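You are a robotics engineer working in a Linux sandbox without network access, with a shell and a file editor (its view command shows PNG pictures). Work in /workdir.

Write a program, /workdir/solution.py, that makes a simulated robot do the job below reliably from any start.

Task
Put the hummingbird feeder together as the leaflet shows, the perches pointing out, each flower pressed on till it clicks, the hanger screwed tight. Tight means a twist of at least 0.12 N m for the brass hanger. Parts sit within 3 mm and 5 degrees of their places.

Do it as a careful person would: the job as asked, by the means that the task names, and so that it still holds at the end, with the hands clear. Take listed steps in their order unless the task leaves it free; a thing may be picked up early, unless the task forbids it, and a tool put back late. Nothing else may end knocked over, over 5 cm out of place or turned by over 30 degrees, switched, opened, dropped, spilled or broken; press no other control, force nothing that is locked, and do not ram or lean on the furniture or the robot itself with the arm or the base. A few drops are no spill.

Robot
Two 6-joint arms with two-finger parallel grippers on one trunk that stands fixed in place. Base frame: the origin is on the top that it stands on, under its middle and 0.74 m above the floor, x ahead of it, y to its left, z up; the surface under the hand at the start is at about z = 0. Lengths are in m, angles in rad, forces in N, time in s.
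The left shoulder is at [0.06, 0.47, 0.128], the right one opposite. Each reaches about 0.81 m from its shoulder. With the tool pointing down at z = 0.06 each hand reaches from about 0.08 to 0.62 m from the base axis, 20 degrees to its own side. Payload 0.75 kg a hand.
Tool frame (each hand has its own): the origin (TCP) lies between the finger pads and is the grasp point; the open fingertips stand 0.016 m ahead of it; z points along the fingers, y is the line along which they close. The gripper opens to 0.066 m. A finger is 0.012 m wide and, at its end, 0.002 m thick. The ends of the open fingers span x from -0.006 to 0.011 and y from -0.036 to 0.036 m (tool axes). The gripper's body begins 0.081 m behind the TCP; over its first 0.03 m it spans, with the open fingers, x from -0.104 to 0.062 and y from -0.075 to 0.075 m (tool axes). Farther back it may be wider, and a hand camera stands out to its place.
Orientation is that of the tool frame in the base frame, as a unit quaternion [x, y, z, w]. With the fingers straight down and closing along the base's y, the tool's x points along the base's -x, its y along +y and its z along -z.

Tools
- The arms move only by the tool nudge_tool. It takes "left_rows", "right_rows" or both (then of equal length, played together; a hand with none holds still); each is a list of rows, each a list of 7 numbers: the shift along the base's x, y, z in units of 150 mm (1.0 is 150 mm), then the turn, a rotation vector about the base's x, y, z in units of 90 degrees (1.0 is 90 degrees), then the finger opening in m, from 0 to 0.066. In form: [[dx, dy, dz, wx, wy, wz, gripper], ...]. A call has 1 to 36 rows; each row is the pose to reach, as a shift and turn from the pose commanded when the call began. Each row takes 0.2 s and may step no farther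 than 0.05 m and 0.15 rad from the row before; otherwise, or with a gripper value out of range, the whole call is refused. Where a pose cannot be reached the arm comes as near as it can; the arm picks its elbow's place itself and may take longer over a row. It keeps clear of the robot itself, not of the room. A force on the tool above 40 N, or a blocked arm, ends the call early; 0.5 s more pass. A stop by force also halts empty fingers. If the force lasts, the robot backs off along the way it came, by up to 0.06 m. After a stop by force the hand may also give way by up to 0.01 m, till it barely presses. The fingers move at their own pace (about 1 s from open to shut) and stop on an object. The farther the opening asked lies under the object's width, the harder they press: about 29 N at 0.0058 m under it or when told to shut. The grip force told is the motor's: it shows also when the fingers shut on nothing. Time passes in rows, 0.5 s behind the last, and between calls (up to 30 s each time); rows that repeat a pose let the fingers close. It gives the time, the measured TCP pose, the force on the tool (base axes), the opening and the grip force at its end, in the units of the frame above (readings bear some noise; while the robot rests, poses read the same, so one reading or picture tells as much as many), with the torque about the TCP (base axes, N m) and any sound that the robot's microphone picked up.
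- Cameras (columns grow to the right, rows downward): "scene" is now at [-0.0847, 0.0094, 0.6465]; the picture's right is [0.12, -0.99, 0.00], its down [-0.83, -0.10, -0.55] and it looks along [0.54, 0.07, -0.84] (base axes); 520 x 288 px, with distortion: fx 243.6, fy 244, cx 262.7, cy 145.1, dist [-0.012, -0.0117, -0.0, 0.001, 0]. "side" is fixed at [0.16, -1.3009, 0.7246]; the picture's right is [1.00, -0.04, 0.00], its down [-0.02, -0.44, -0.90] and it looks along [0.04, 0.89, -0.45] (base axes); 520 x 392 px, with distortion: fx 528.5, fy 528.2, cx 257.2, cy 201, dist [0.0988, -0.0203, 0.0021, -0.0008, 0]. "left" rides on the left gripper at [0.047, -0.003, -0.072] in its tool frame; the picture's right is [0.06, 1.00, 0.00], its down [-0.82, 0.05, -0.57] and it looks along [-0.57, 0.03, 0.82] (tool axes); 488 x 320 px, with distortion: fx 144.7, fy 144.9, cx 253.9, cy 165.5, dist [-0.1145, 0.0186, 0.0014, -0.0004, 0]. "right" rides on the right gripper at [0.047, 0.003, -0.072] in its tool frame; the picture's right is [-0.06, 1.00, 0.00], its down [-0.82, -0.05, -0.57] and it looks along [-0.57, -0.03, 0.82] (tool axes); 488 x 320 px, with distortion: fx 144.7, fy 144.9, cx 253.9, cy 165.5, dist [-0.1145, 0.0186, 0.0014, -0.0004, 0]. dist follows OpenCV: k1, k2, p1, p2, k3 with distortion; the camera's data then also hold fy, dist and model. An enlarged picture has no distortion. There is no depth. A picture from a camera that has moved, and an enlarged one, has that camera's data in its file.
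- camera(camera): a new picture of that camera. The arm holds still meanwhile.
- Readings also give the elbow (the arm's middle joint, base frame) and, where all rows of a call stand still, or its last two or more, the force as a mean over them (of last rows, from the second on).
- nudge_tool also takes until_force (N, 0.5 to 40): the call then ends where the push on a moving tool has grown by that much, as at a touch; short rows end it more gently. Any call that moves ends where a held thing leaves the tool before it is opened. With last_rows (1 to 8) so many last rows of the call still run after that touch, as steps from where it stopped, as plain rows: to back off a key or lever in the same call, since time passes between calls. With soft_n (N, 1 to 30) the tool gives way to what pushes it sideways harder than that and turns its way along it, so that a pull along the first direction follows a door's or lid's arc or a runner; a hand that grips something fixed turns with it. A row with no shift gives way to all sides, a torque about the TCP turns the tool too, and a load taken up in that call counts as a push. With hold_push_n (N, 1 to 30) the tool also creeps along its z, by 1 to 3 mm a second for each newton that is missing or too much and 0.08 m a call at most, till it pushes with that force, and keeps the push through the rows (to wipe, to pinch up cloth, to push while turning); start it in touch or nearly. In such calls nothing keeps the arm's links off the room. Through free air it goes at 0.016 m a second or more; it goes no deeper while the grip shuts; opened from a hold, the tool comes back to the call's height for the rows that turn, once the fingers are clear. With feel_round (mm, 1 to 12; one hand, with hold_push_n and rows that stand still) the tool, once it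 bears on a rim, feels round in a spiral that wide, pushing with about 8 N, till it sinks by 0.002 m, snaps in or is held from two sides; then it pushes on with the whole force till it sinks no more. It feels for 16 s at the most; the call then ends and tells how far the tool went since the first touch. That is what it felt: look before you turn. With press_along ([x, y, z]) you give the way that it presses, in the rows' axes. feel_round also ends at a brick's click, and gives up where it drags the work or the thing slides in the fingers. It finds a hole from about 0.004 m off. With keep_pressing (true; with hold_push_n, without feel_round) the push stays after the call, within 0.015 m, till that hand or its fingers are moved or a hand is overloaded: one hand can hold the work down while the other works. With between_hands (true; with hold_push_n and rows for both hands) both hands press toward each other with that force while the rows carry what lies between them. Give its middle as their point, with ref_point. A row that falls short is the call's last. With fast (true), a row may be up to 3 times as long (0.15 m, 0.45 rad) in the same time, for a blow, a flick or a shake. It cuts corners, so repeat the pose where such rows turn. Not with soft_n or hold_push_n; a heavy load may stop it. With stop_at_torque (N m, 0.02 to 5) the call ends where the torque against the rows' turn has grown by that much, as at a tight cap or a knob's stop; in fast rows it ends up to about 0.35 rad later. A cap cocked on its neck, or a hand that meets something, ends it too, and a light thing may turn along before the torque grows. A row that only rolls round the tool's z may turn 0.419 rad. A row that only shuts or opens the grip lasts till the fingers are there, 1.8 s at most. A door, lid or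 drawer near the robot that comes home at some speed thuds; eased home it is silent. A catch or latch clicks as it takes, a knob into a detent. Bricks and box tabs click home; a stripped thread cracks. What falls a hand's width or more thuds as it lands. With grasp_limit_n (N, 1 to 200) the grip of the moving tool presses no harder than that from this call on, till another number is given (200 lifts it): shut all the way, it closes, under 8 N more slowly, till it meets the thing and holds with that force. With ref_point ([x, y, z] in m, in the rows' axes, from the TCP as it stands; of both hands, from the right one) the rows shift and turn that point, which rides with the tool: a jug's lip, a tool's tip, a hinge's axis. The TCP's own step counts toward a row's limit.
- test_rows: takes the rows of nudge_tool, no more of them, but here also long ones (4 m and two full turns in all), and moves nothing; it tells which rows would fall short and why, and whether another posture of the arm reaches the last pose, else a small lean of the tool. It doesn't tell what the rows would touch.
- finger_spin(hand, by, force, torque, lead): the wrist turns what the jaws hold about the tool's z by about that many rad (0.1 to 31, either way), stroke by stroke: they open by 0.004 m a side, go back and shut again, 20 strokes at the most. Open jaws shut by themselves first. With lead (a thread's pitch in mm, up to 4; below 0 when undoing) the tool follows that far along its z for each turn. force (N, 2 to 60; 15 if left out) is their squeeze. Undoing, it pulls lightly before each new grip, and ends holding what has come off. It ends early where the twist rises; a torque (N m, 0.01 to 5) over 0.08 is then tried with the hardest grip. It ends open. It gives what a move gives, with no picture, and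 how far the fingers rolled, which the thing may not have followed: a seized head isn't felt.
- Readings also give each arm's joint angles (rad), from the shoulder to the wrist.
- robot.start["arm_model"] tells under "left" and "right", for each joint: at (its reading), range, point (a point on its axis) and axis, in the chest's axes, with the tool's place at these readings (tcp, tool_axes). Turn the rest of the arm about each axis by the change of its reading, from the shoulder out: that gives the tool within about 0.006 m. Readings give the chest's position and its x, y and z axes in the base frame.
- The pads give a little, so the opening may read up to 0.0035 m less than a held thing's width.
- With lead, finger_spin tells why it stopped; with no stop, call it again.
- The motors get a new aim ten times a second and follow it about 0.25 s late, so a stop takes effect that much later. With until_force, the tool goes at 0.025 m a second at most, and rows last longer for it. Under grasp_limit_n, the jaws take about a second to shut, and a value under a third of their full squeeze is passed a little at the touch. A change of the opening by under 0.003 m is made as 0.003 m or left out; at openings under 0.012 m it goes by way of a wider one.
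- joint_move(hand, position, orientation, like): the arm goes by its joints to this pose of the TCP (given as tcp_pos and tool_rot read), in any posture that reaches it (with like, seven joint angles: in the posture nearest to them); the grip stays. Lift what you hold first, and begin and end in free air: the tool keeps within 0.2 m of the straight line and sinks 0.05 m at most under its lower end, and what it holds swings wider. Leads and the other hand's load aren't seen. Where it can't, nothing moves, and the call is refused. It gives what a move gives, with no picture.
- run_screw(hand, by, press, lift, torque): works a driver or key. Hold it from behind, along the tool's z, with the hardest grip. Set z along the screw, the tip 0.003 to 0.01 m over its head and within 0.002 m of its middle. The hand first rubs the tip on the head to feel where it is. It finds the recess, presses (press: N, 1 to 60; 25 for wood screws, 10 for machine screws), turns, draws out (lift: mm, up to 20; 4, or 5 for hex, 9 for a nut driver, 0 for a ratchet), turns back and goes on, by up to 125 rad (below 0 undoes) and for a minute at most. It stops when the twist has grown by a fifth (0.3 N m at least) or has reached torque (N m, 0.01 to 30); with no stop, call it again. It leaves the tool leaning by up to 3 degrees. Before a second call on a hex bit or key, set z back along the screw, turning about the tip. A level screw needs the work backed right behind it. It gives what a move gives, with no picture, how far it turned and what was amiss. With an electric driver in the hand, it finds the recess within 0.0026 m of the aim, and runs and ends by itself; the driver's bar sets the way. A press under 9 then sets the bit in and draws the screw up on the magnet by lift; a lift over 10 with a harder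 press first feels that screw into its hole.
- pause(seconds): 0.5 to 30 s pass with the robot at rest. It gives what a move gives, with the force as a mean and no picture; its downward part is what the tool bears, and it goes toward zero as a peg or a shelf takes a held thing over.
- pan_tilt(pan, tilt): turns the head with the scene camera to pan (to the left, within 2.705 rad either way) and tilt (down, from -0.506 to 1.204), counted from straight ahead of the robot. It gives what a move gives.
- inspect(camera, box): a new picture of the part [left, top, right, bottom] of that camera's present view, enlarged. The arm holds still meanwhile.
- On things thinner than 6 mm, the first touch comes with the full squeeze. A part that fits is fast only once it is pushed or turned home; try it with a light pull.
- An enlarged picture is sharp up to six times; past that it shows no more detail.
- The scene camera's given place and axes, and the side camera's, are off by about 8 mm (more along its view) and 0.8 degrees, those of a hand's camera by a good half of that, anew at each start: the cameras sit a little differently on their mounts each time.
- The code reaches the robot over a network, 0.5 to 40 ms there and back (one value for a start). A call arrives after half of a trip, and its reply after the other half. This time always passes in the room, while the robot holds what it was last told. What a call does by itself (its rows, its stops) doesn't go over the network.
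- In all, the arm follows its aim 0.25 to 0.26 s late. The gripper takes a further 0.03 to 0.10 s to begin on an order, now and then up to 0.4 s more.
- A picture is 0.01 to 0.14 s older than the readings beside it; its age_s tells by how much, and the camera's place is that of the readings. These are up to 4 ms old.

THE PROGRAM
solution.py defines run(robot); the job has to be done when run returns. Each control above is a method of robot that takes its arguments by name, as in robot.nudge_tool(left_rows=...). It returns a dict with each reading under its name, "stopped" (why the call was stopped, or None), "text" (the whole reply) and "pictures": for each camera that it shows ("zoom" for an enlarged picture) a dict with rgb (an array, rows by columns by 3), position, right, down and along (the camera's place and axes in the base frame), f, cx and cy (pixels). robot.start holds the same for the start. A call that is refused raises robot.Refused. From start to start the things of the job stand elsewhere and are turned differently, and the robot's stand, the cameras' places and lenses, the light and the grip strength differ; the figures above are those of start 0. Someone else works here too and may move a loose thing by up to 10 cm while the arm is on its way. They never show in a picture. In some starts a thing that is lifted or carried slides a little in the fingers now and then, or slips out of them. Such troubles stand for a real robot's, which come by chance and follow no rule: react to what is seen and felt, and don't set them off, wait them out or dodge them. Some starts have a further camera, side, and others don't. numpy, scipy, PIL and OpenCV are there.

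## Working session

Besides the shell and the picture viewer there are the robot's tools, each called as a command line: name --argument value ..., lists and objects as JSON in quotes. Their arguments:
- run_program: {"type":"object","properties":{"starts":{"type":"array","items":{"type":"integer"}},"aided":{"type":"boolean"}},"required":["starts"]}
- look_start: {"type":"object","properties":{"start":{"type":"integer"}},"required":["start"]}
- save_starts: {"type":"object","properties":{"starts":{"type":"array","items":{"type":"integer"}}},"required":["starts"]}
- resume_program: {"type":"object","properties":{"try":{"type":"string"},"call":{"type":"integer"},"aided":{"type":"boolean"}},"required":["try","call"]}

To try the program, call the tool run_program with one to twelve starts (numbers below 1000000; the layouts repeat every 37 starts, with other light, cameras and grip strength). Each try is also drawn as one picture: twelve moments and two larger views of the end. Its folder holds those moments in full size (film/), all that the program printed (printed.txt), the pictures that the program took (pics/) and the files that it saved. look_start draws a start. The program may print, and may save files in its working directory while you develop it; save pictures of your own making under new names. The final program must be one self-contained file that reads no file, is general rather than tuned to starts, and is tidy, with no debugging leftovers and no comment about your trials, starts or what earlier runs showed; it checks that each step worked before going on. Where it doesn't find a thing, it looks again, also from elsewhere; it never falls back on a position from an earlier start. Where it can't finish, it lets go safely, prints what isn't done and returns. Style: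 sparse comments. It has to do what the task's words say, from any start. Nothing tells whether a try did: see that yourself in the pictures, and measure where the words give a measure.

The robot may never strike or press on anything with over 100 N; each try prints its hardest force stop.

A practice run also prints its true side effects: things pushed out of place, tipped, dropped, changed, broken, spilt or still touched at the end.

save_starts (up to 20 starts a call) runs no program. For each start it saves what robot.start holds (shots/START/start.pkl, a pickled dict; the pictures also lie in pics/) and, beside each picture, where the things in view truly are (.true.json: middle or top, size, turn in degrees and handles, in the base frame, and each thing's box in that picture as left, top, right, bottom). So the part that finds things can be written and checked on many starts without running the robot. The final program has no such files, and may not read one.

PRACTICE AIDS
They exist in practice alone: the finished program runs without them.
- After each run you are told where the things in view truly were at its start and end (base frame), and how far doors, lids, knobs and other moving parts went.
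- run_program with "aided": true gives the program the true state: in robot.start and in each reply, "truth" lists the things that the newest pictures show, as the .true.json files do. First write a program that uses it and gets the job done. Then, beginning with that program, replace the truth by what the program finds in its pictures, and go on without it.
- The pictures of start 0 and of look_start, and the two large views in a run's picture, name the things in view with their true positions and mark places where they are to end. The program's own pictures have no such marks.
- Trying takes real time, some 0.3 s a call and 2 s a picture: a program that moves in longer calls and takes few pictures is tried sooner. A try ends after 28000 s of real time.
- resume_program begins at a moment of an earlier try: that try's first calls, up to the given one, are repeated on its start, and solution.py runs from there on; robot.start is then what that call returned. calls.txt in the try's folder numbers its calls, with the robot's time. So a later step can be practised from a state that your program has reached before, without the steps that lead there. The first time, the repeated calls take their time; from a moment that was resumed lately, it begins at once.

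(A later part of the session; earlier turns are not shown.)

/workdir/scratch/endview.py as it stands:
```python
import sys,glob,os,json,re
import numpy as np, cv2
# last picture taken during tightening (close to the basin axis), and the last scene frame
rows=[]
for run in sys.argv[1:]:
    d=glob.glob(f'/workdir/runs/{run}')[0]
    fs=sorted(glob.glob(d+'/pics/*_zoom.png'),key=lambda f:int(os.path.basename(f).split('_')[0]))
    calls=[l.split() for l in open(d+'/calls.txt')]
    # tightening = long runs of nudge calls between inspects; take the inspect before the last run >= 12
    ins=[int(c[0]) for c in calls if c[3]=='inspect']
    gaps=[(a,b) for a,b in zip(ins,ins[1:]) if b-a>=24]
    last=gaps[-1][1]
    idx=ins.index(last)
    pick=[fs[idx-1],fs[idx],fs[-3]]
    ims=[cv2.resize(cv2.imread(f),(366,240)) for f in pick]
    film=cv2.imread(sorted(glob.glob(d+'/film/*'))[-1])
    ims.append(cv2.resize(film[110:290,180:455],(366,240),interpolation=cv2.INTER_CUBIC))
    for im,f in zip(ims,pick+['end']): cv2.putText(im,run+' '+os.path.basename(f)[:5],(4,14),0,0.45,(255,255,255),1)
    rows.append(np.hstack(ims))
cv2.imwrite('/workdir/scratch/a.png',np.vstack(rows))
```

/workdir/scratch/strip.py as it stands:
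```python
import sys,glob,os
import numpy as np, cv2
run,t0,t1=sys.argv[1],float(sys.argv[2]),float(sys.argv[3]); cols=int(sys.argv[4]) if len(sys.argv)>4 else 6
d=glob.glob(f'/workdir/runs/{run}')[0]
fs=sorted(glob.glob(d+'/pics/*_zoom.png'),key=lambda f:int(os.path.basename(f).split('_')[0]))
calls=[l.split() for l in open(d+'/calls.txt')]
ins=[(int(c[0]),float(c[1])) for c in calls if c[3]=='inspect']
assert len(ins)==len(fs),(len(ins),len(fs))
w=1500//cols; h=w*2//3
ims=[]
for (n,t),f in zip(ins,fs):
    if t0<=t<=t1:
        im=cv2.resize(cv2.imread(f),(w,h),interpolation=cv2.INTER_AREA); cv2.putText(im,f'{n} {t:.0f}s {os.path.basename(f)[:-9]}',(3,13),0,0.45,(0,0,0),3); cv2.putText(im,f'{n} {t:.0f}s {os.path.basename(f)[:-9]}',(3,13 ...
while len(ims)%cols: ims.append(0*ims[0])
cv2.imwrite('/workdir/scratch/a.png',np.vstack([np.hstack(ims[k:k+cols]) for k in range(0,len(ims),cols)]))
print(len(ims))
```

View /workdir/scratch/b.png

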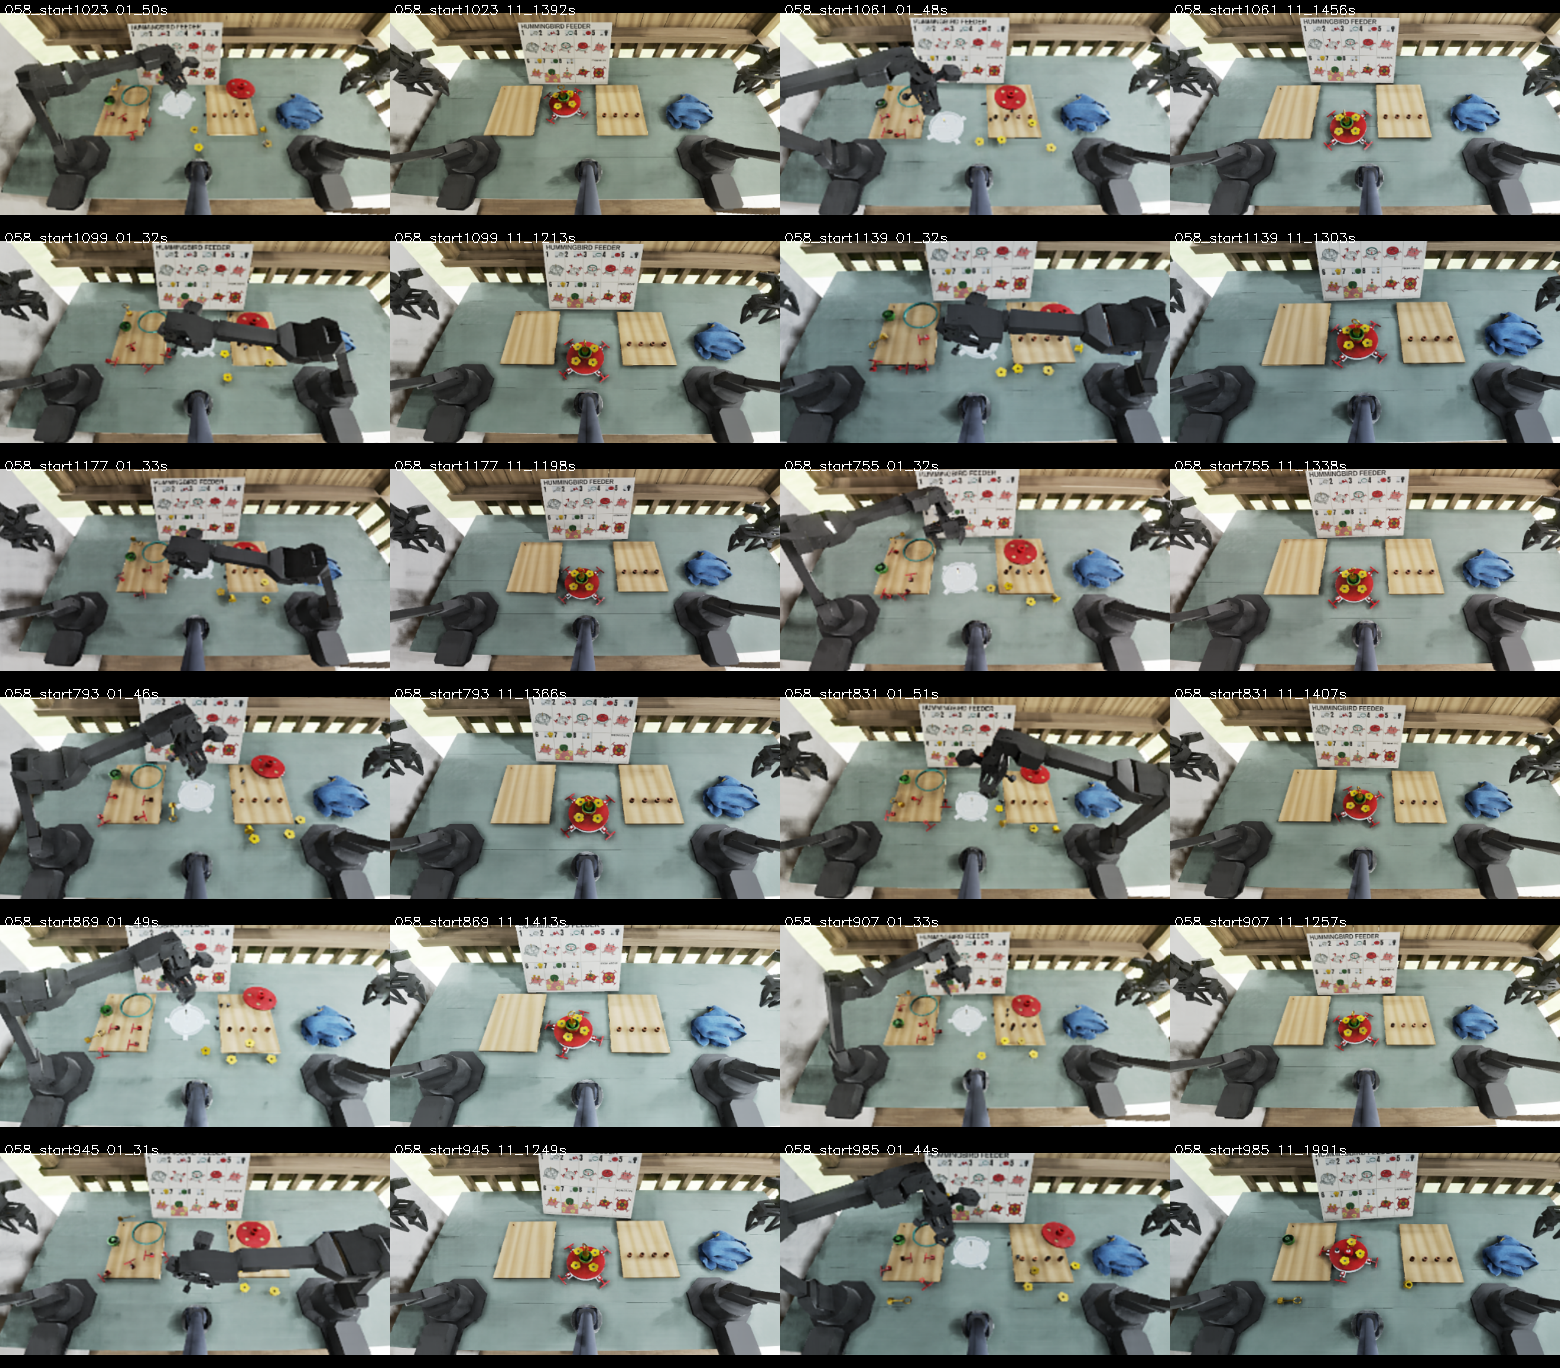

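View /workdir/scratch/a.png

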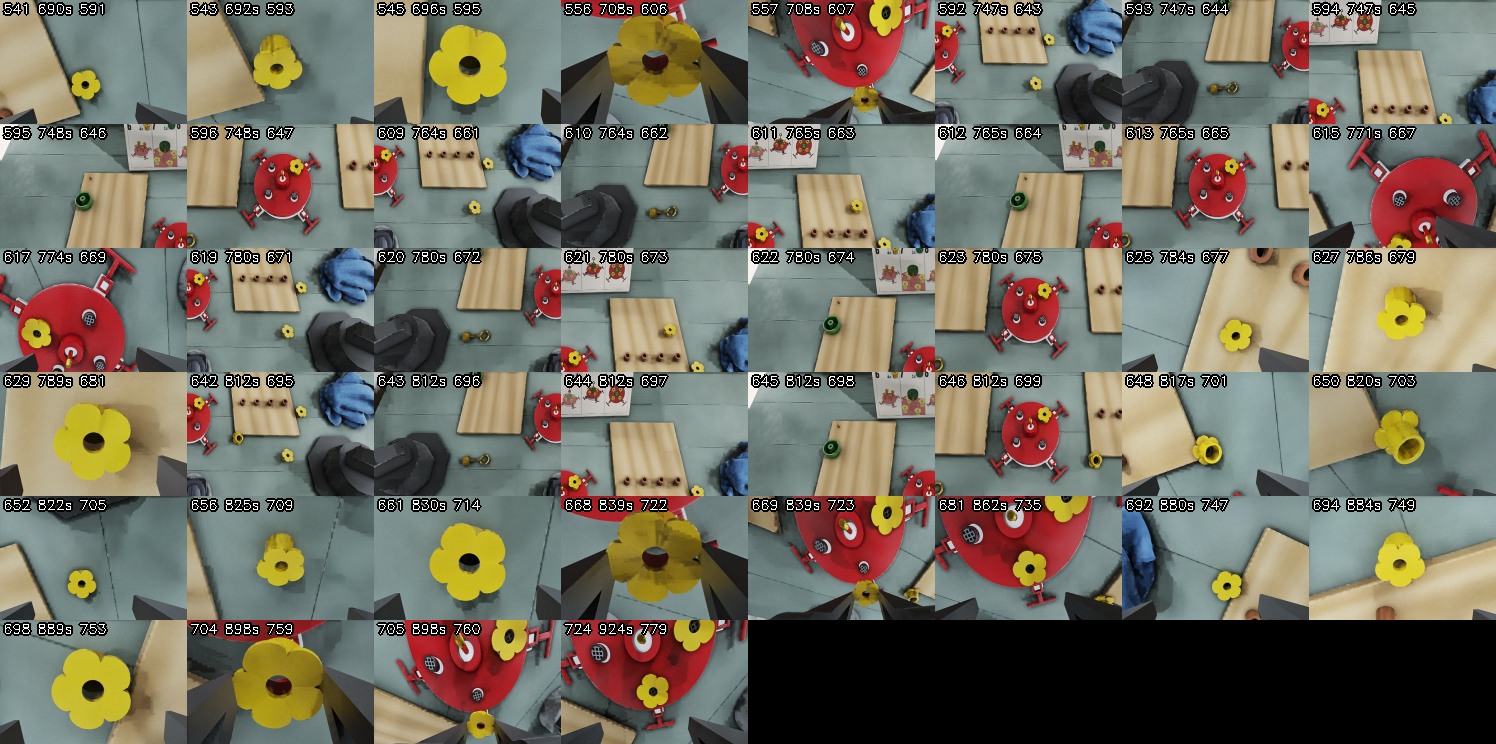

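```bash
cd /workdir; python3 scratch/strip.py 058_start985 924 1130 9; cp scratch/a.png scratch/c.png; awk '$2>920 && $2<1075' runs/058_start985/calls.txt | awk '{printf "%s:%s:%s ", $1,$2,substr($4,1,4)}'; echo; python3 scratch/endview.py 058_start755 058_start793 058_start831 058_start869 058_start907 058_start945; cp scratch/a.png scratch/b.png; python3 scratch/endview.py 058_start1023 058_start1061 058_start1099 058_start1139 058_start1177
```

```text
63
721:920.5:nudg 722:921.9:nudg 723:923.5:nudg 724:923.5:insp 725:928.6:nudg 726:932.3:nudg 727:932.3:insp 728:934.6:nudg 729:934.6:insp 730:935.4:test 731:935.4:test 732:937.8:nudg 733:937.8:insp 734:938.5:test 735:942.9:nudg 736:946.5:nudg 737:946.5:insp 738:950.2:nudg 739:950.2:insp 740:950.2:insp 741:950.3:insp 742:950.3:insp 743:950.5:insp 744:955.3:nudg 745:955.4:insp 746:957.2:nudg 747:957.2:insp 748:961.1:nudg 749:961.1:insp 750:964.0:nudg 751:964.1:insp 752:964.6:test 753:964.7:test 754:966.9:nudg 755:966.9:insp 756:967.6:test 757:971.1:nudg 758:971.1:insp 759:973.4:nudg 760:973.4:insp 761:975.5:nudg 762:975.5:insp 763:978.7:nudg 764:978.7:insp 765:982.2:nudg 766:982.2:insp 767:983.7:nudg 768:984.4:nudg 769:985.2:nudg 770:985.9:nudg 771:987.0:nudg 772:988.2:nudg 773:989.5:nudg 774:993.9:nudg 775:993.9:insp 776:994.2:insp 777:995.0:insp 778:1002.6:nudg 779:1005.1:nudg 780:1005.9:join 781:1006.6:nudg 782:1007.6:nudg 783:1008.9:nudg 784:1011.5:nudg 785:1011.5:insp 786:1011.6:insp 787:1011.6:insp 788:1011.7:insp 789:1011.9:insp 790:1019.8:nudg 791:1019.9:insp 792:1022.1:nudg 793:1022.1:insp 794:1024.4:nudg 795:1024.4:insp 796:1026.3:nudg 797:1026.3:insp 798:1029.6:nudg 799:1029.7:insp 800:1032.6:nudg 801:1032.6:insp 802:1035.5:nudg 803:1035.5:insp 804:1038.3:nudg 805:1038.4:insp 806:1041.6:nudg 807:1041.7:insp 808:1044.8:nudg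 809:1044.9:insp 810:1047.3:nudg 811:1047.3:insp 812:1050.9:nudg 813:1051.0:insp 814:1051.0:insp 815:1051.0:insp 816:1051.1:insp 817:1051.3:insp 818:1056.0:nudg 819:1056.0:insp 820:1059.4:nudg 821:1059.4:insp 822:1060.9:nudg 823:1062.1:nudg 824:1063.0:nudg 825:1064.3:nudg 826:1066.1:nudg 827:1067.2:nudg 828:1068.4:nudg 829:1069.4:nudg 830:1070.1:nudg 831:1071.0:nudg 832:1072.4:nudg 
```

View /workdir/scratch/c.png

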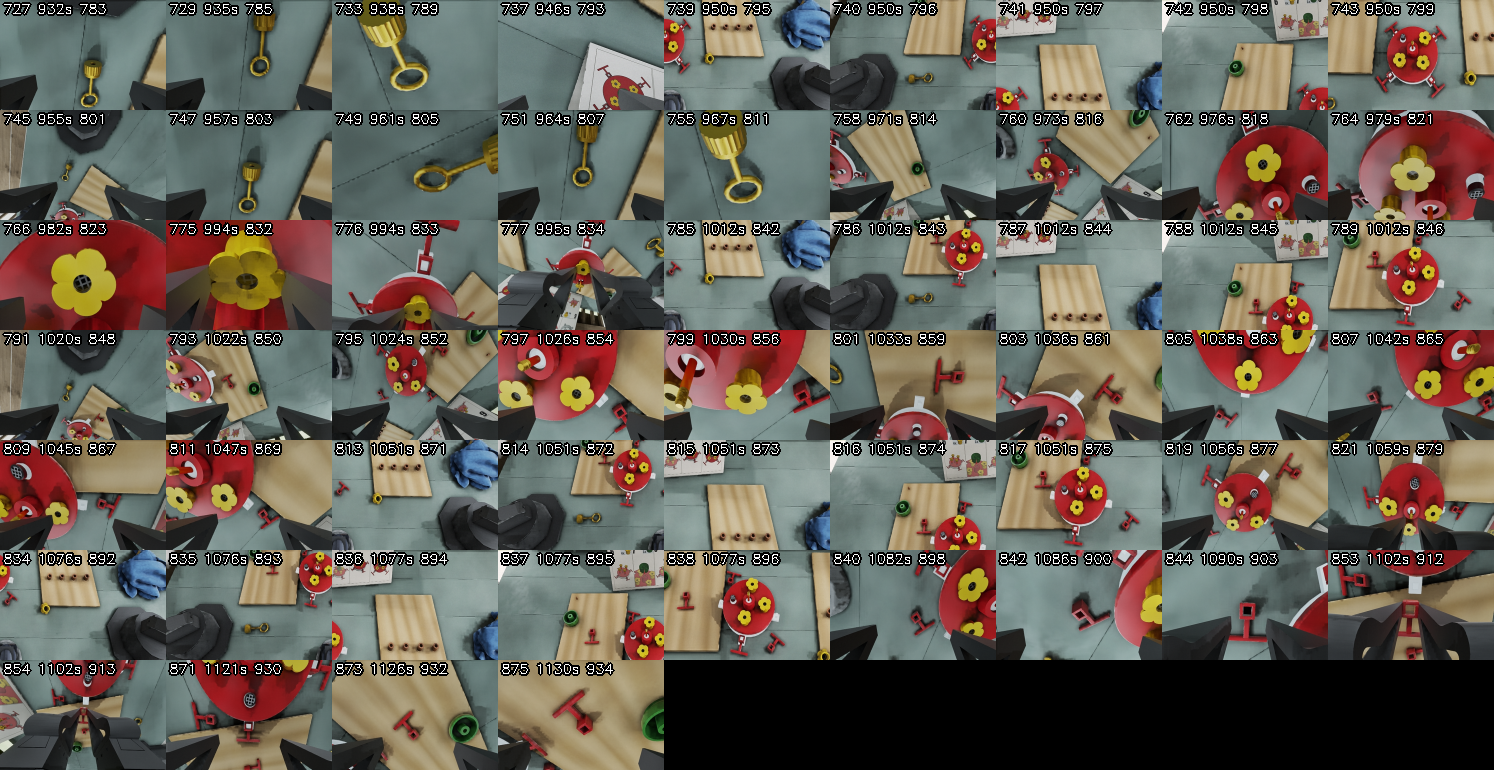

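View /workdir/scratch/b.png

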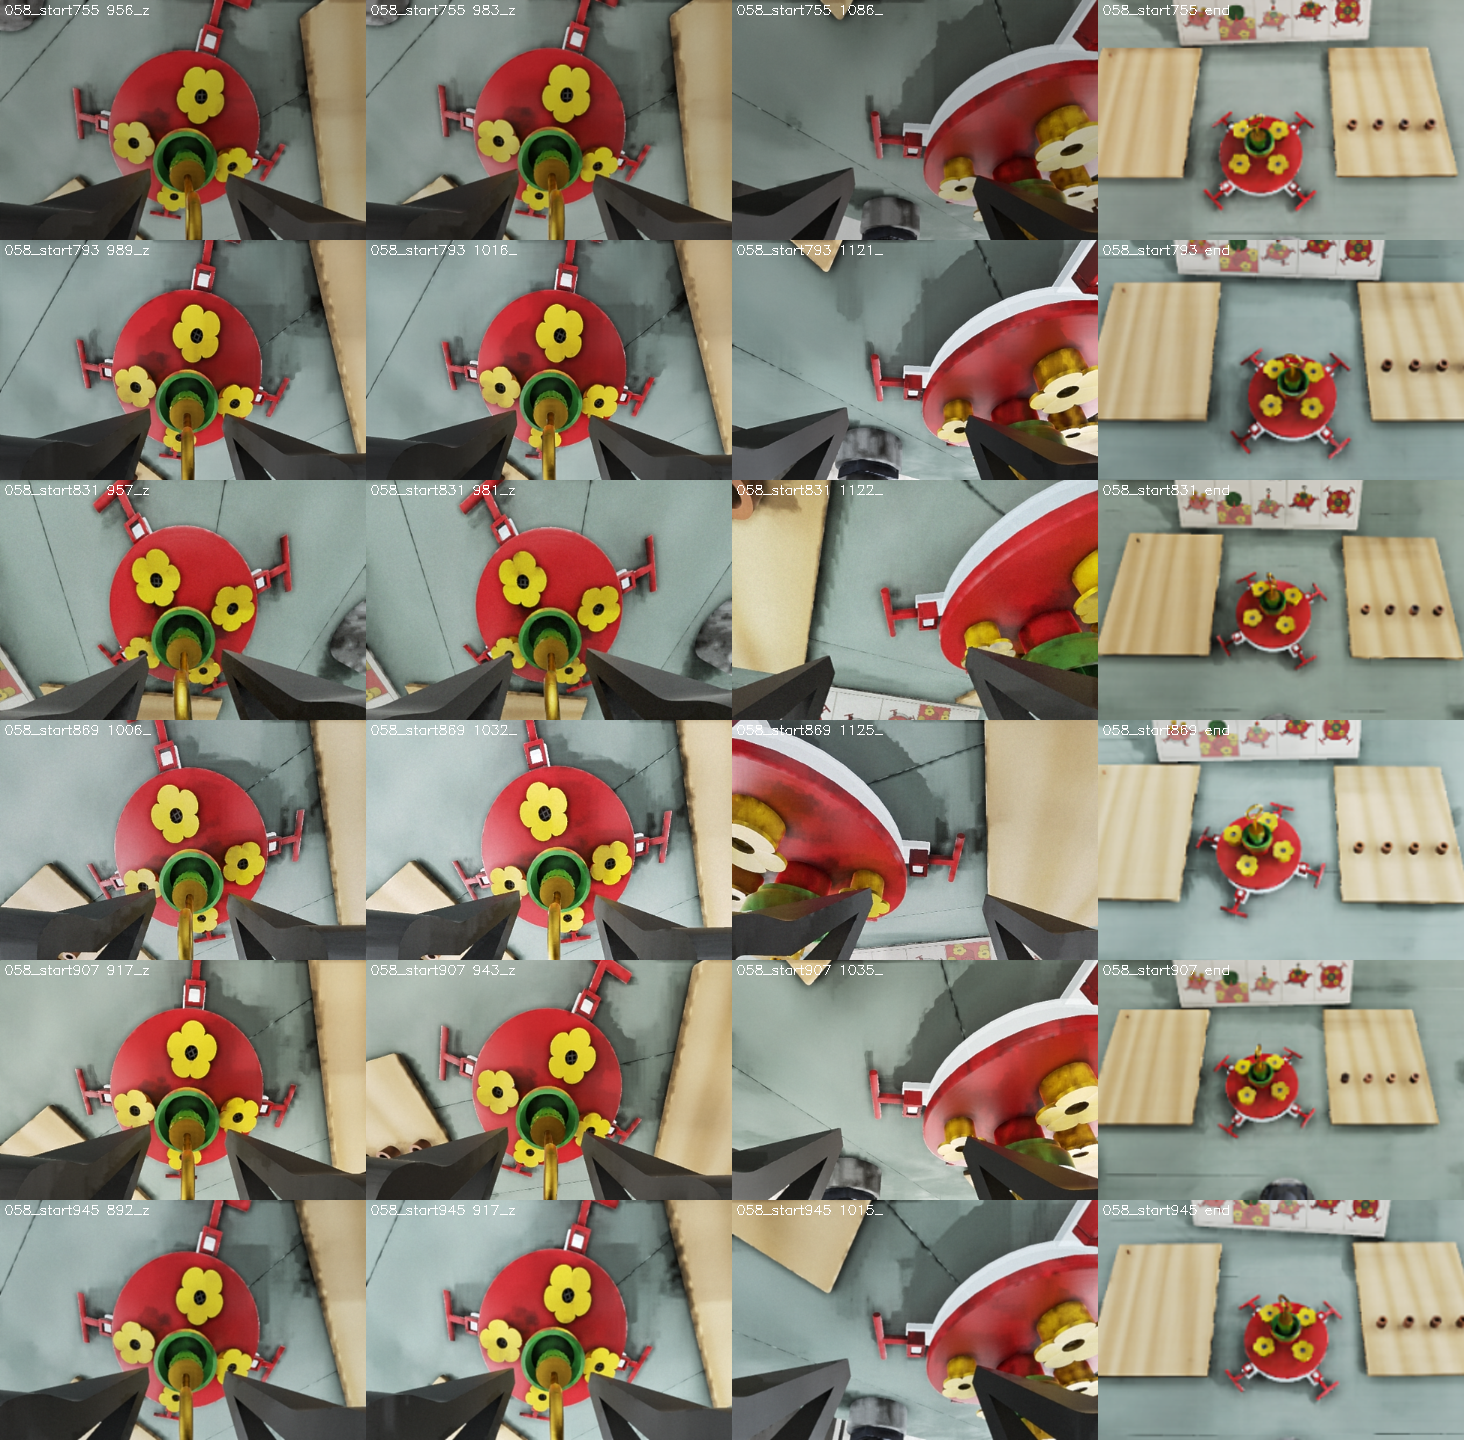

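View /workdir/scratch/a.png

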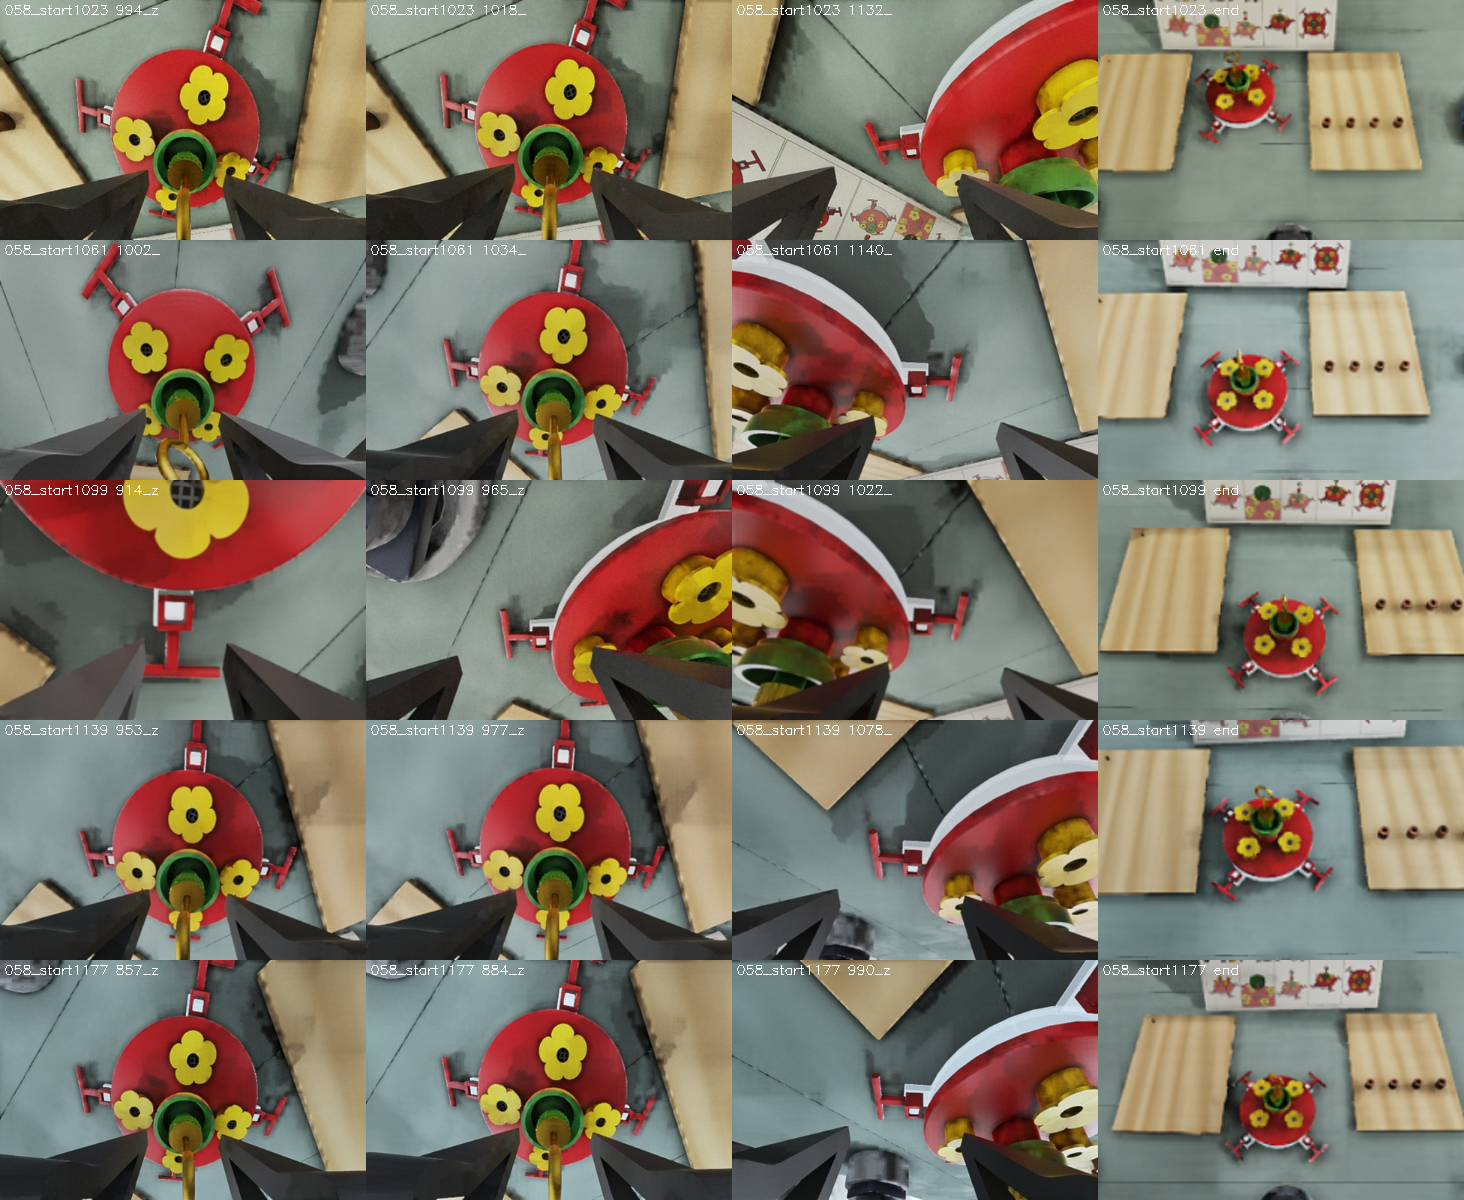

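```bash
cd /workdir && cmp solution.py scratch/final_058.py && echo identical && python3 -m py_compile solution.py && echo compiles && wc -l solution.py && grep -nE "open\(|pickle|np\.load|imread|truth" solution.py | head
```

```text
identical
compiles
2238 solution.py
```

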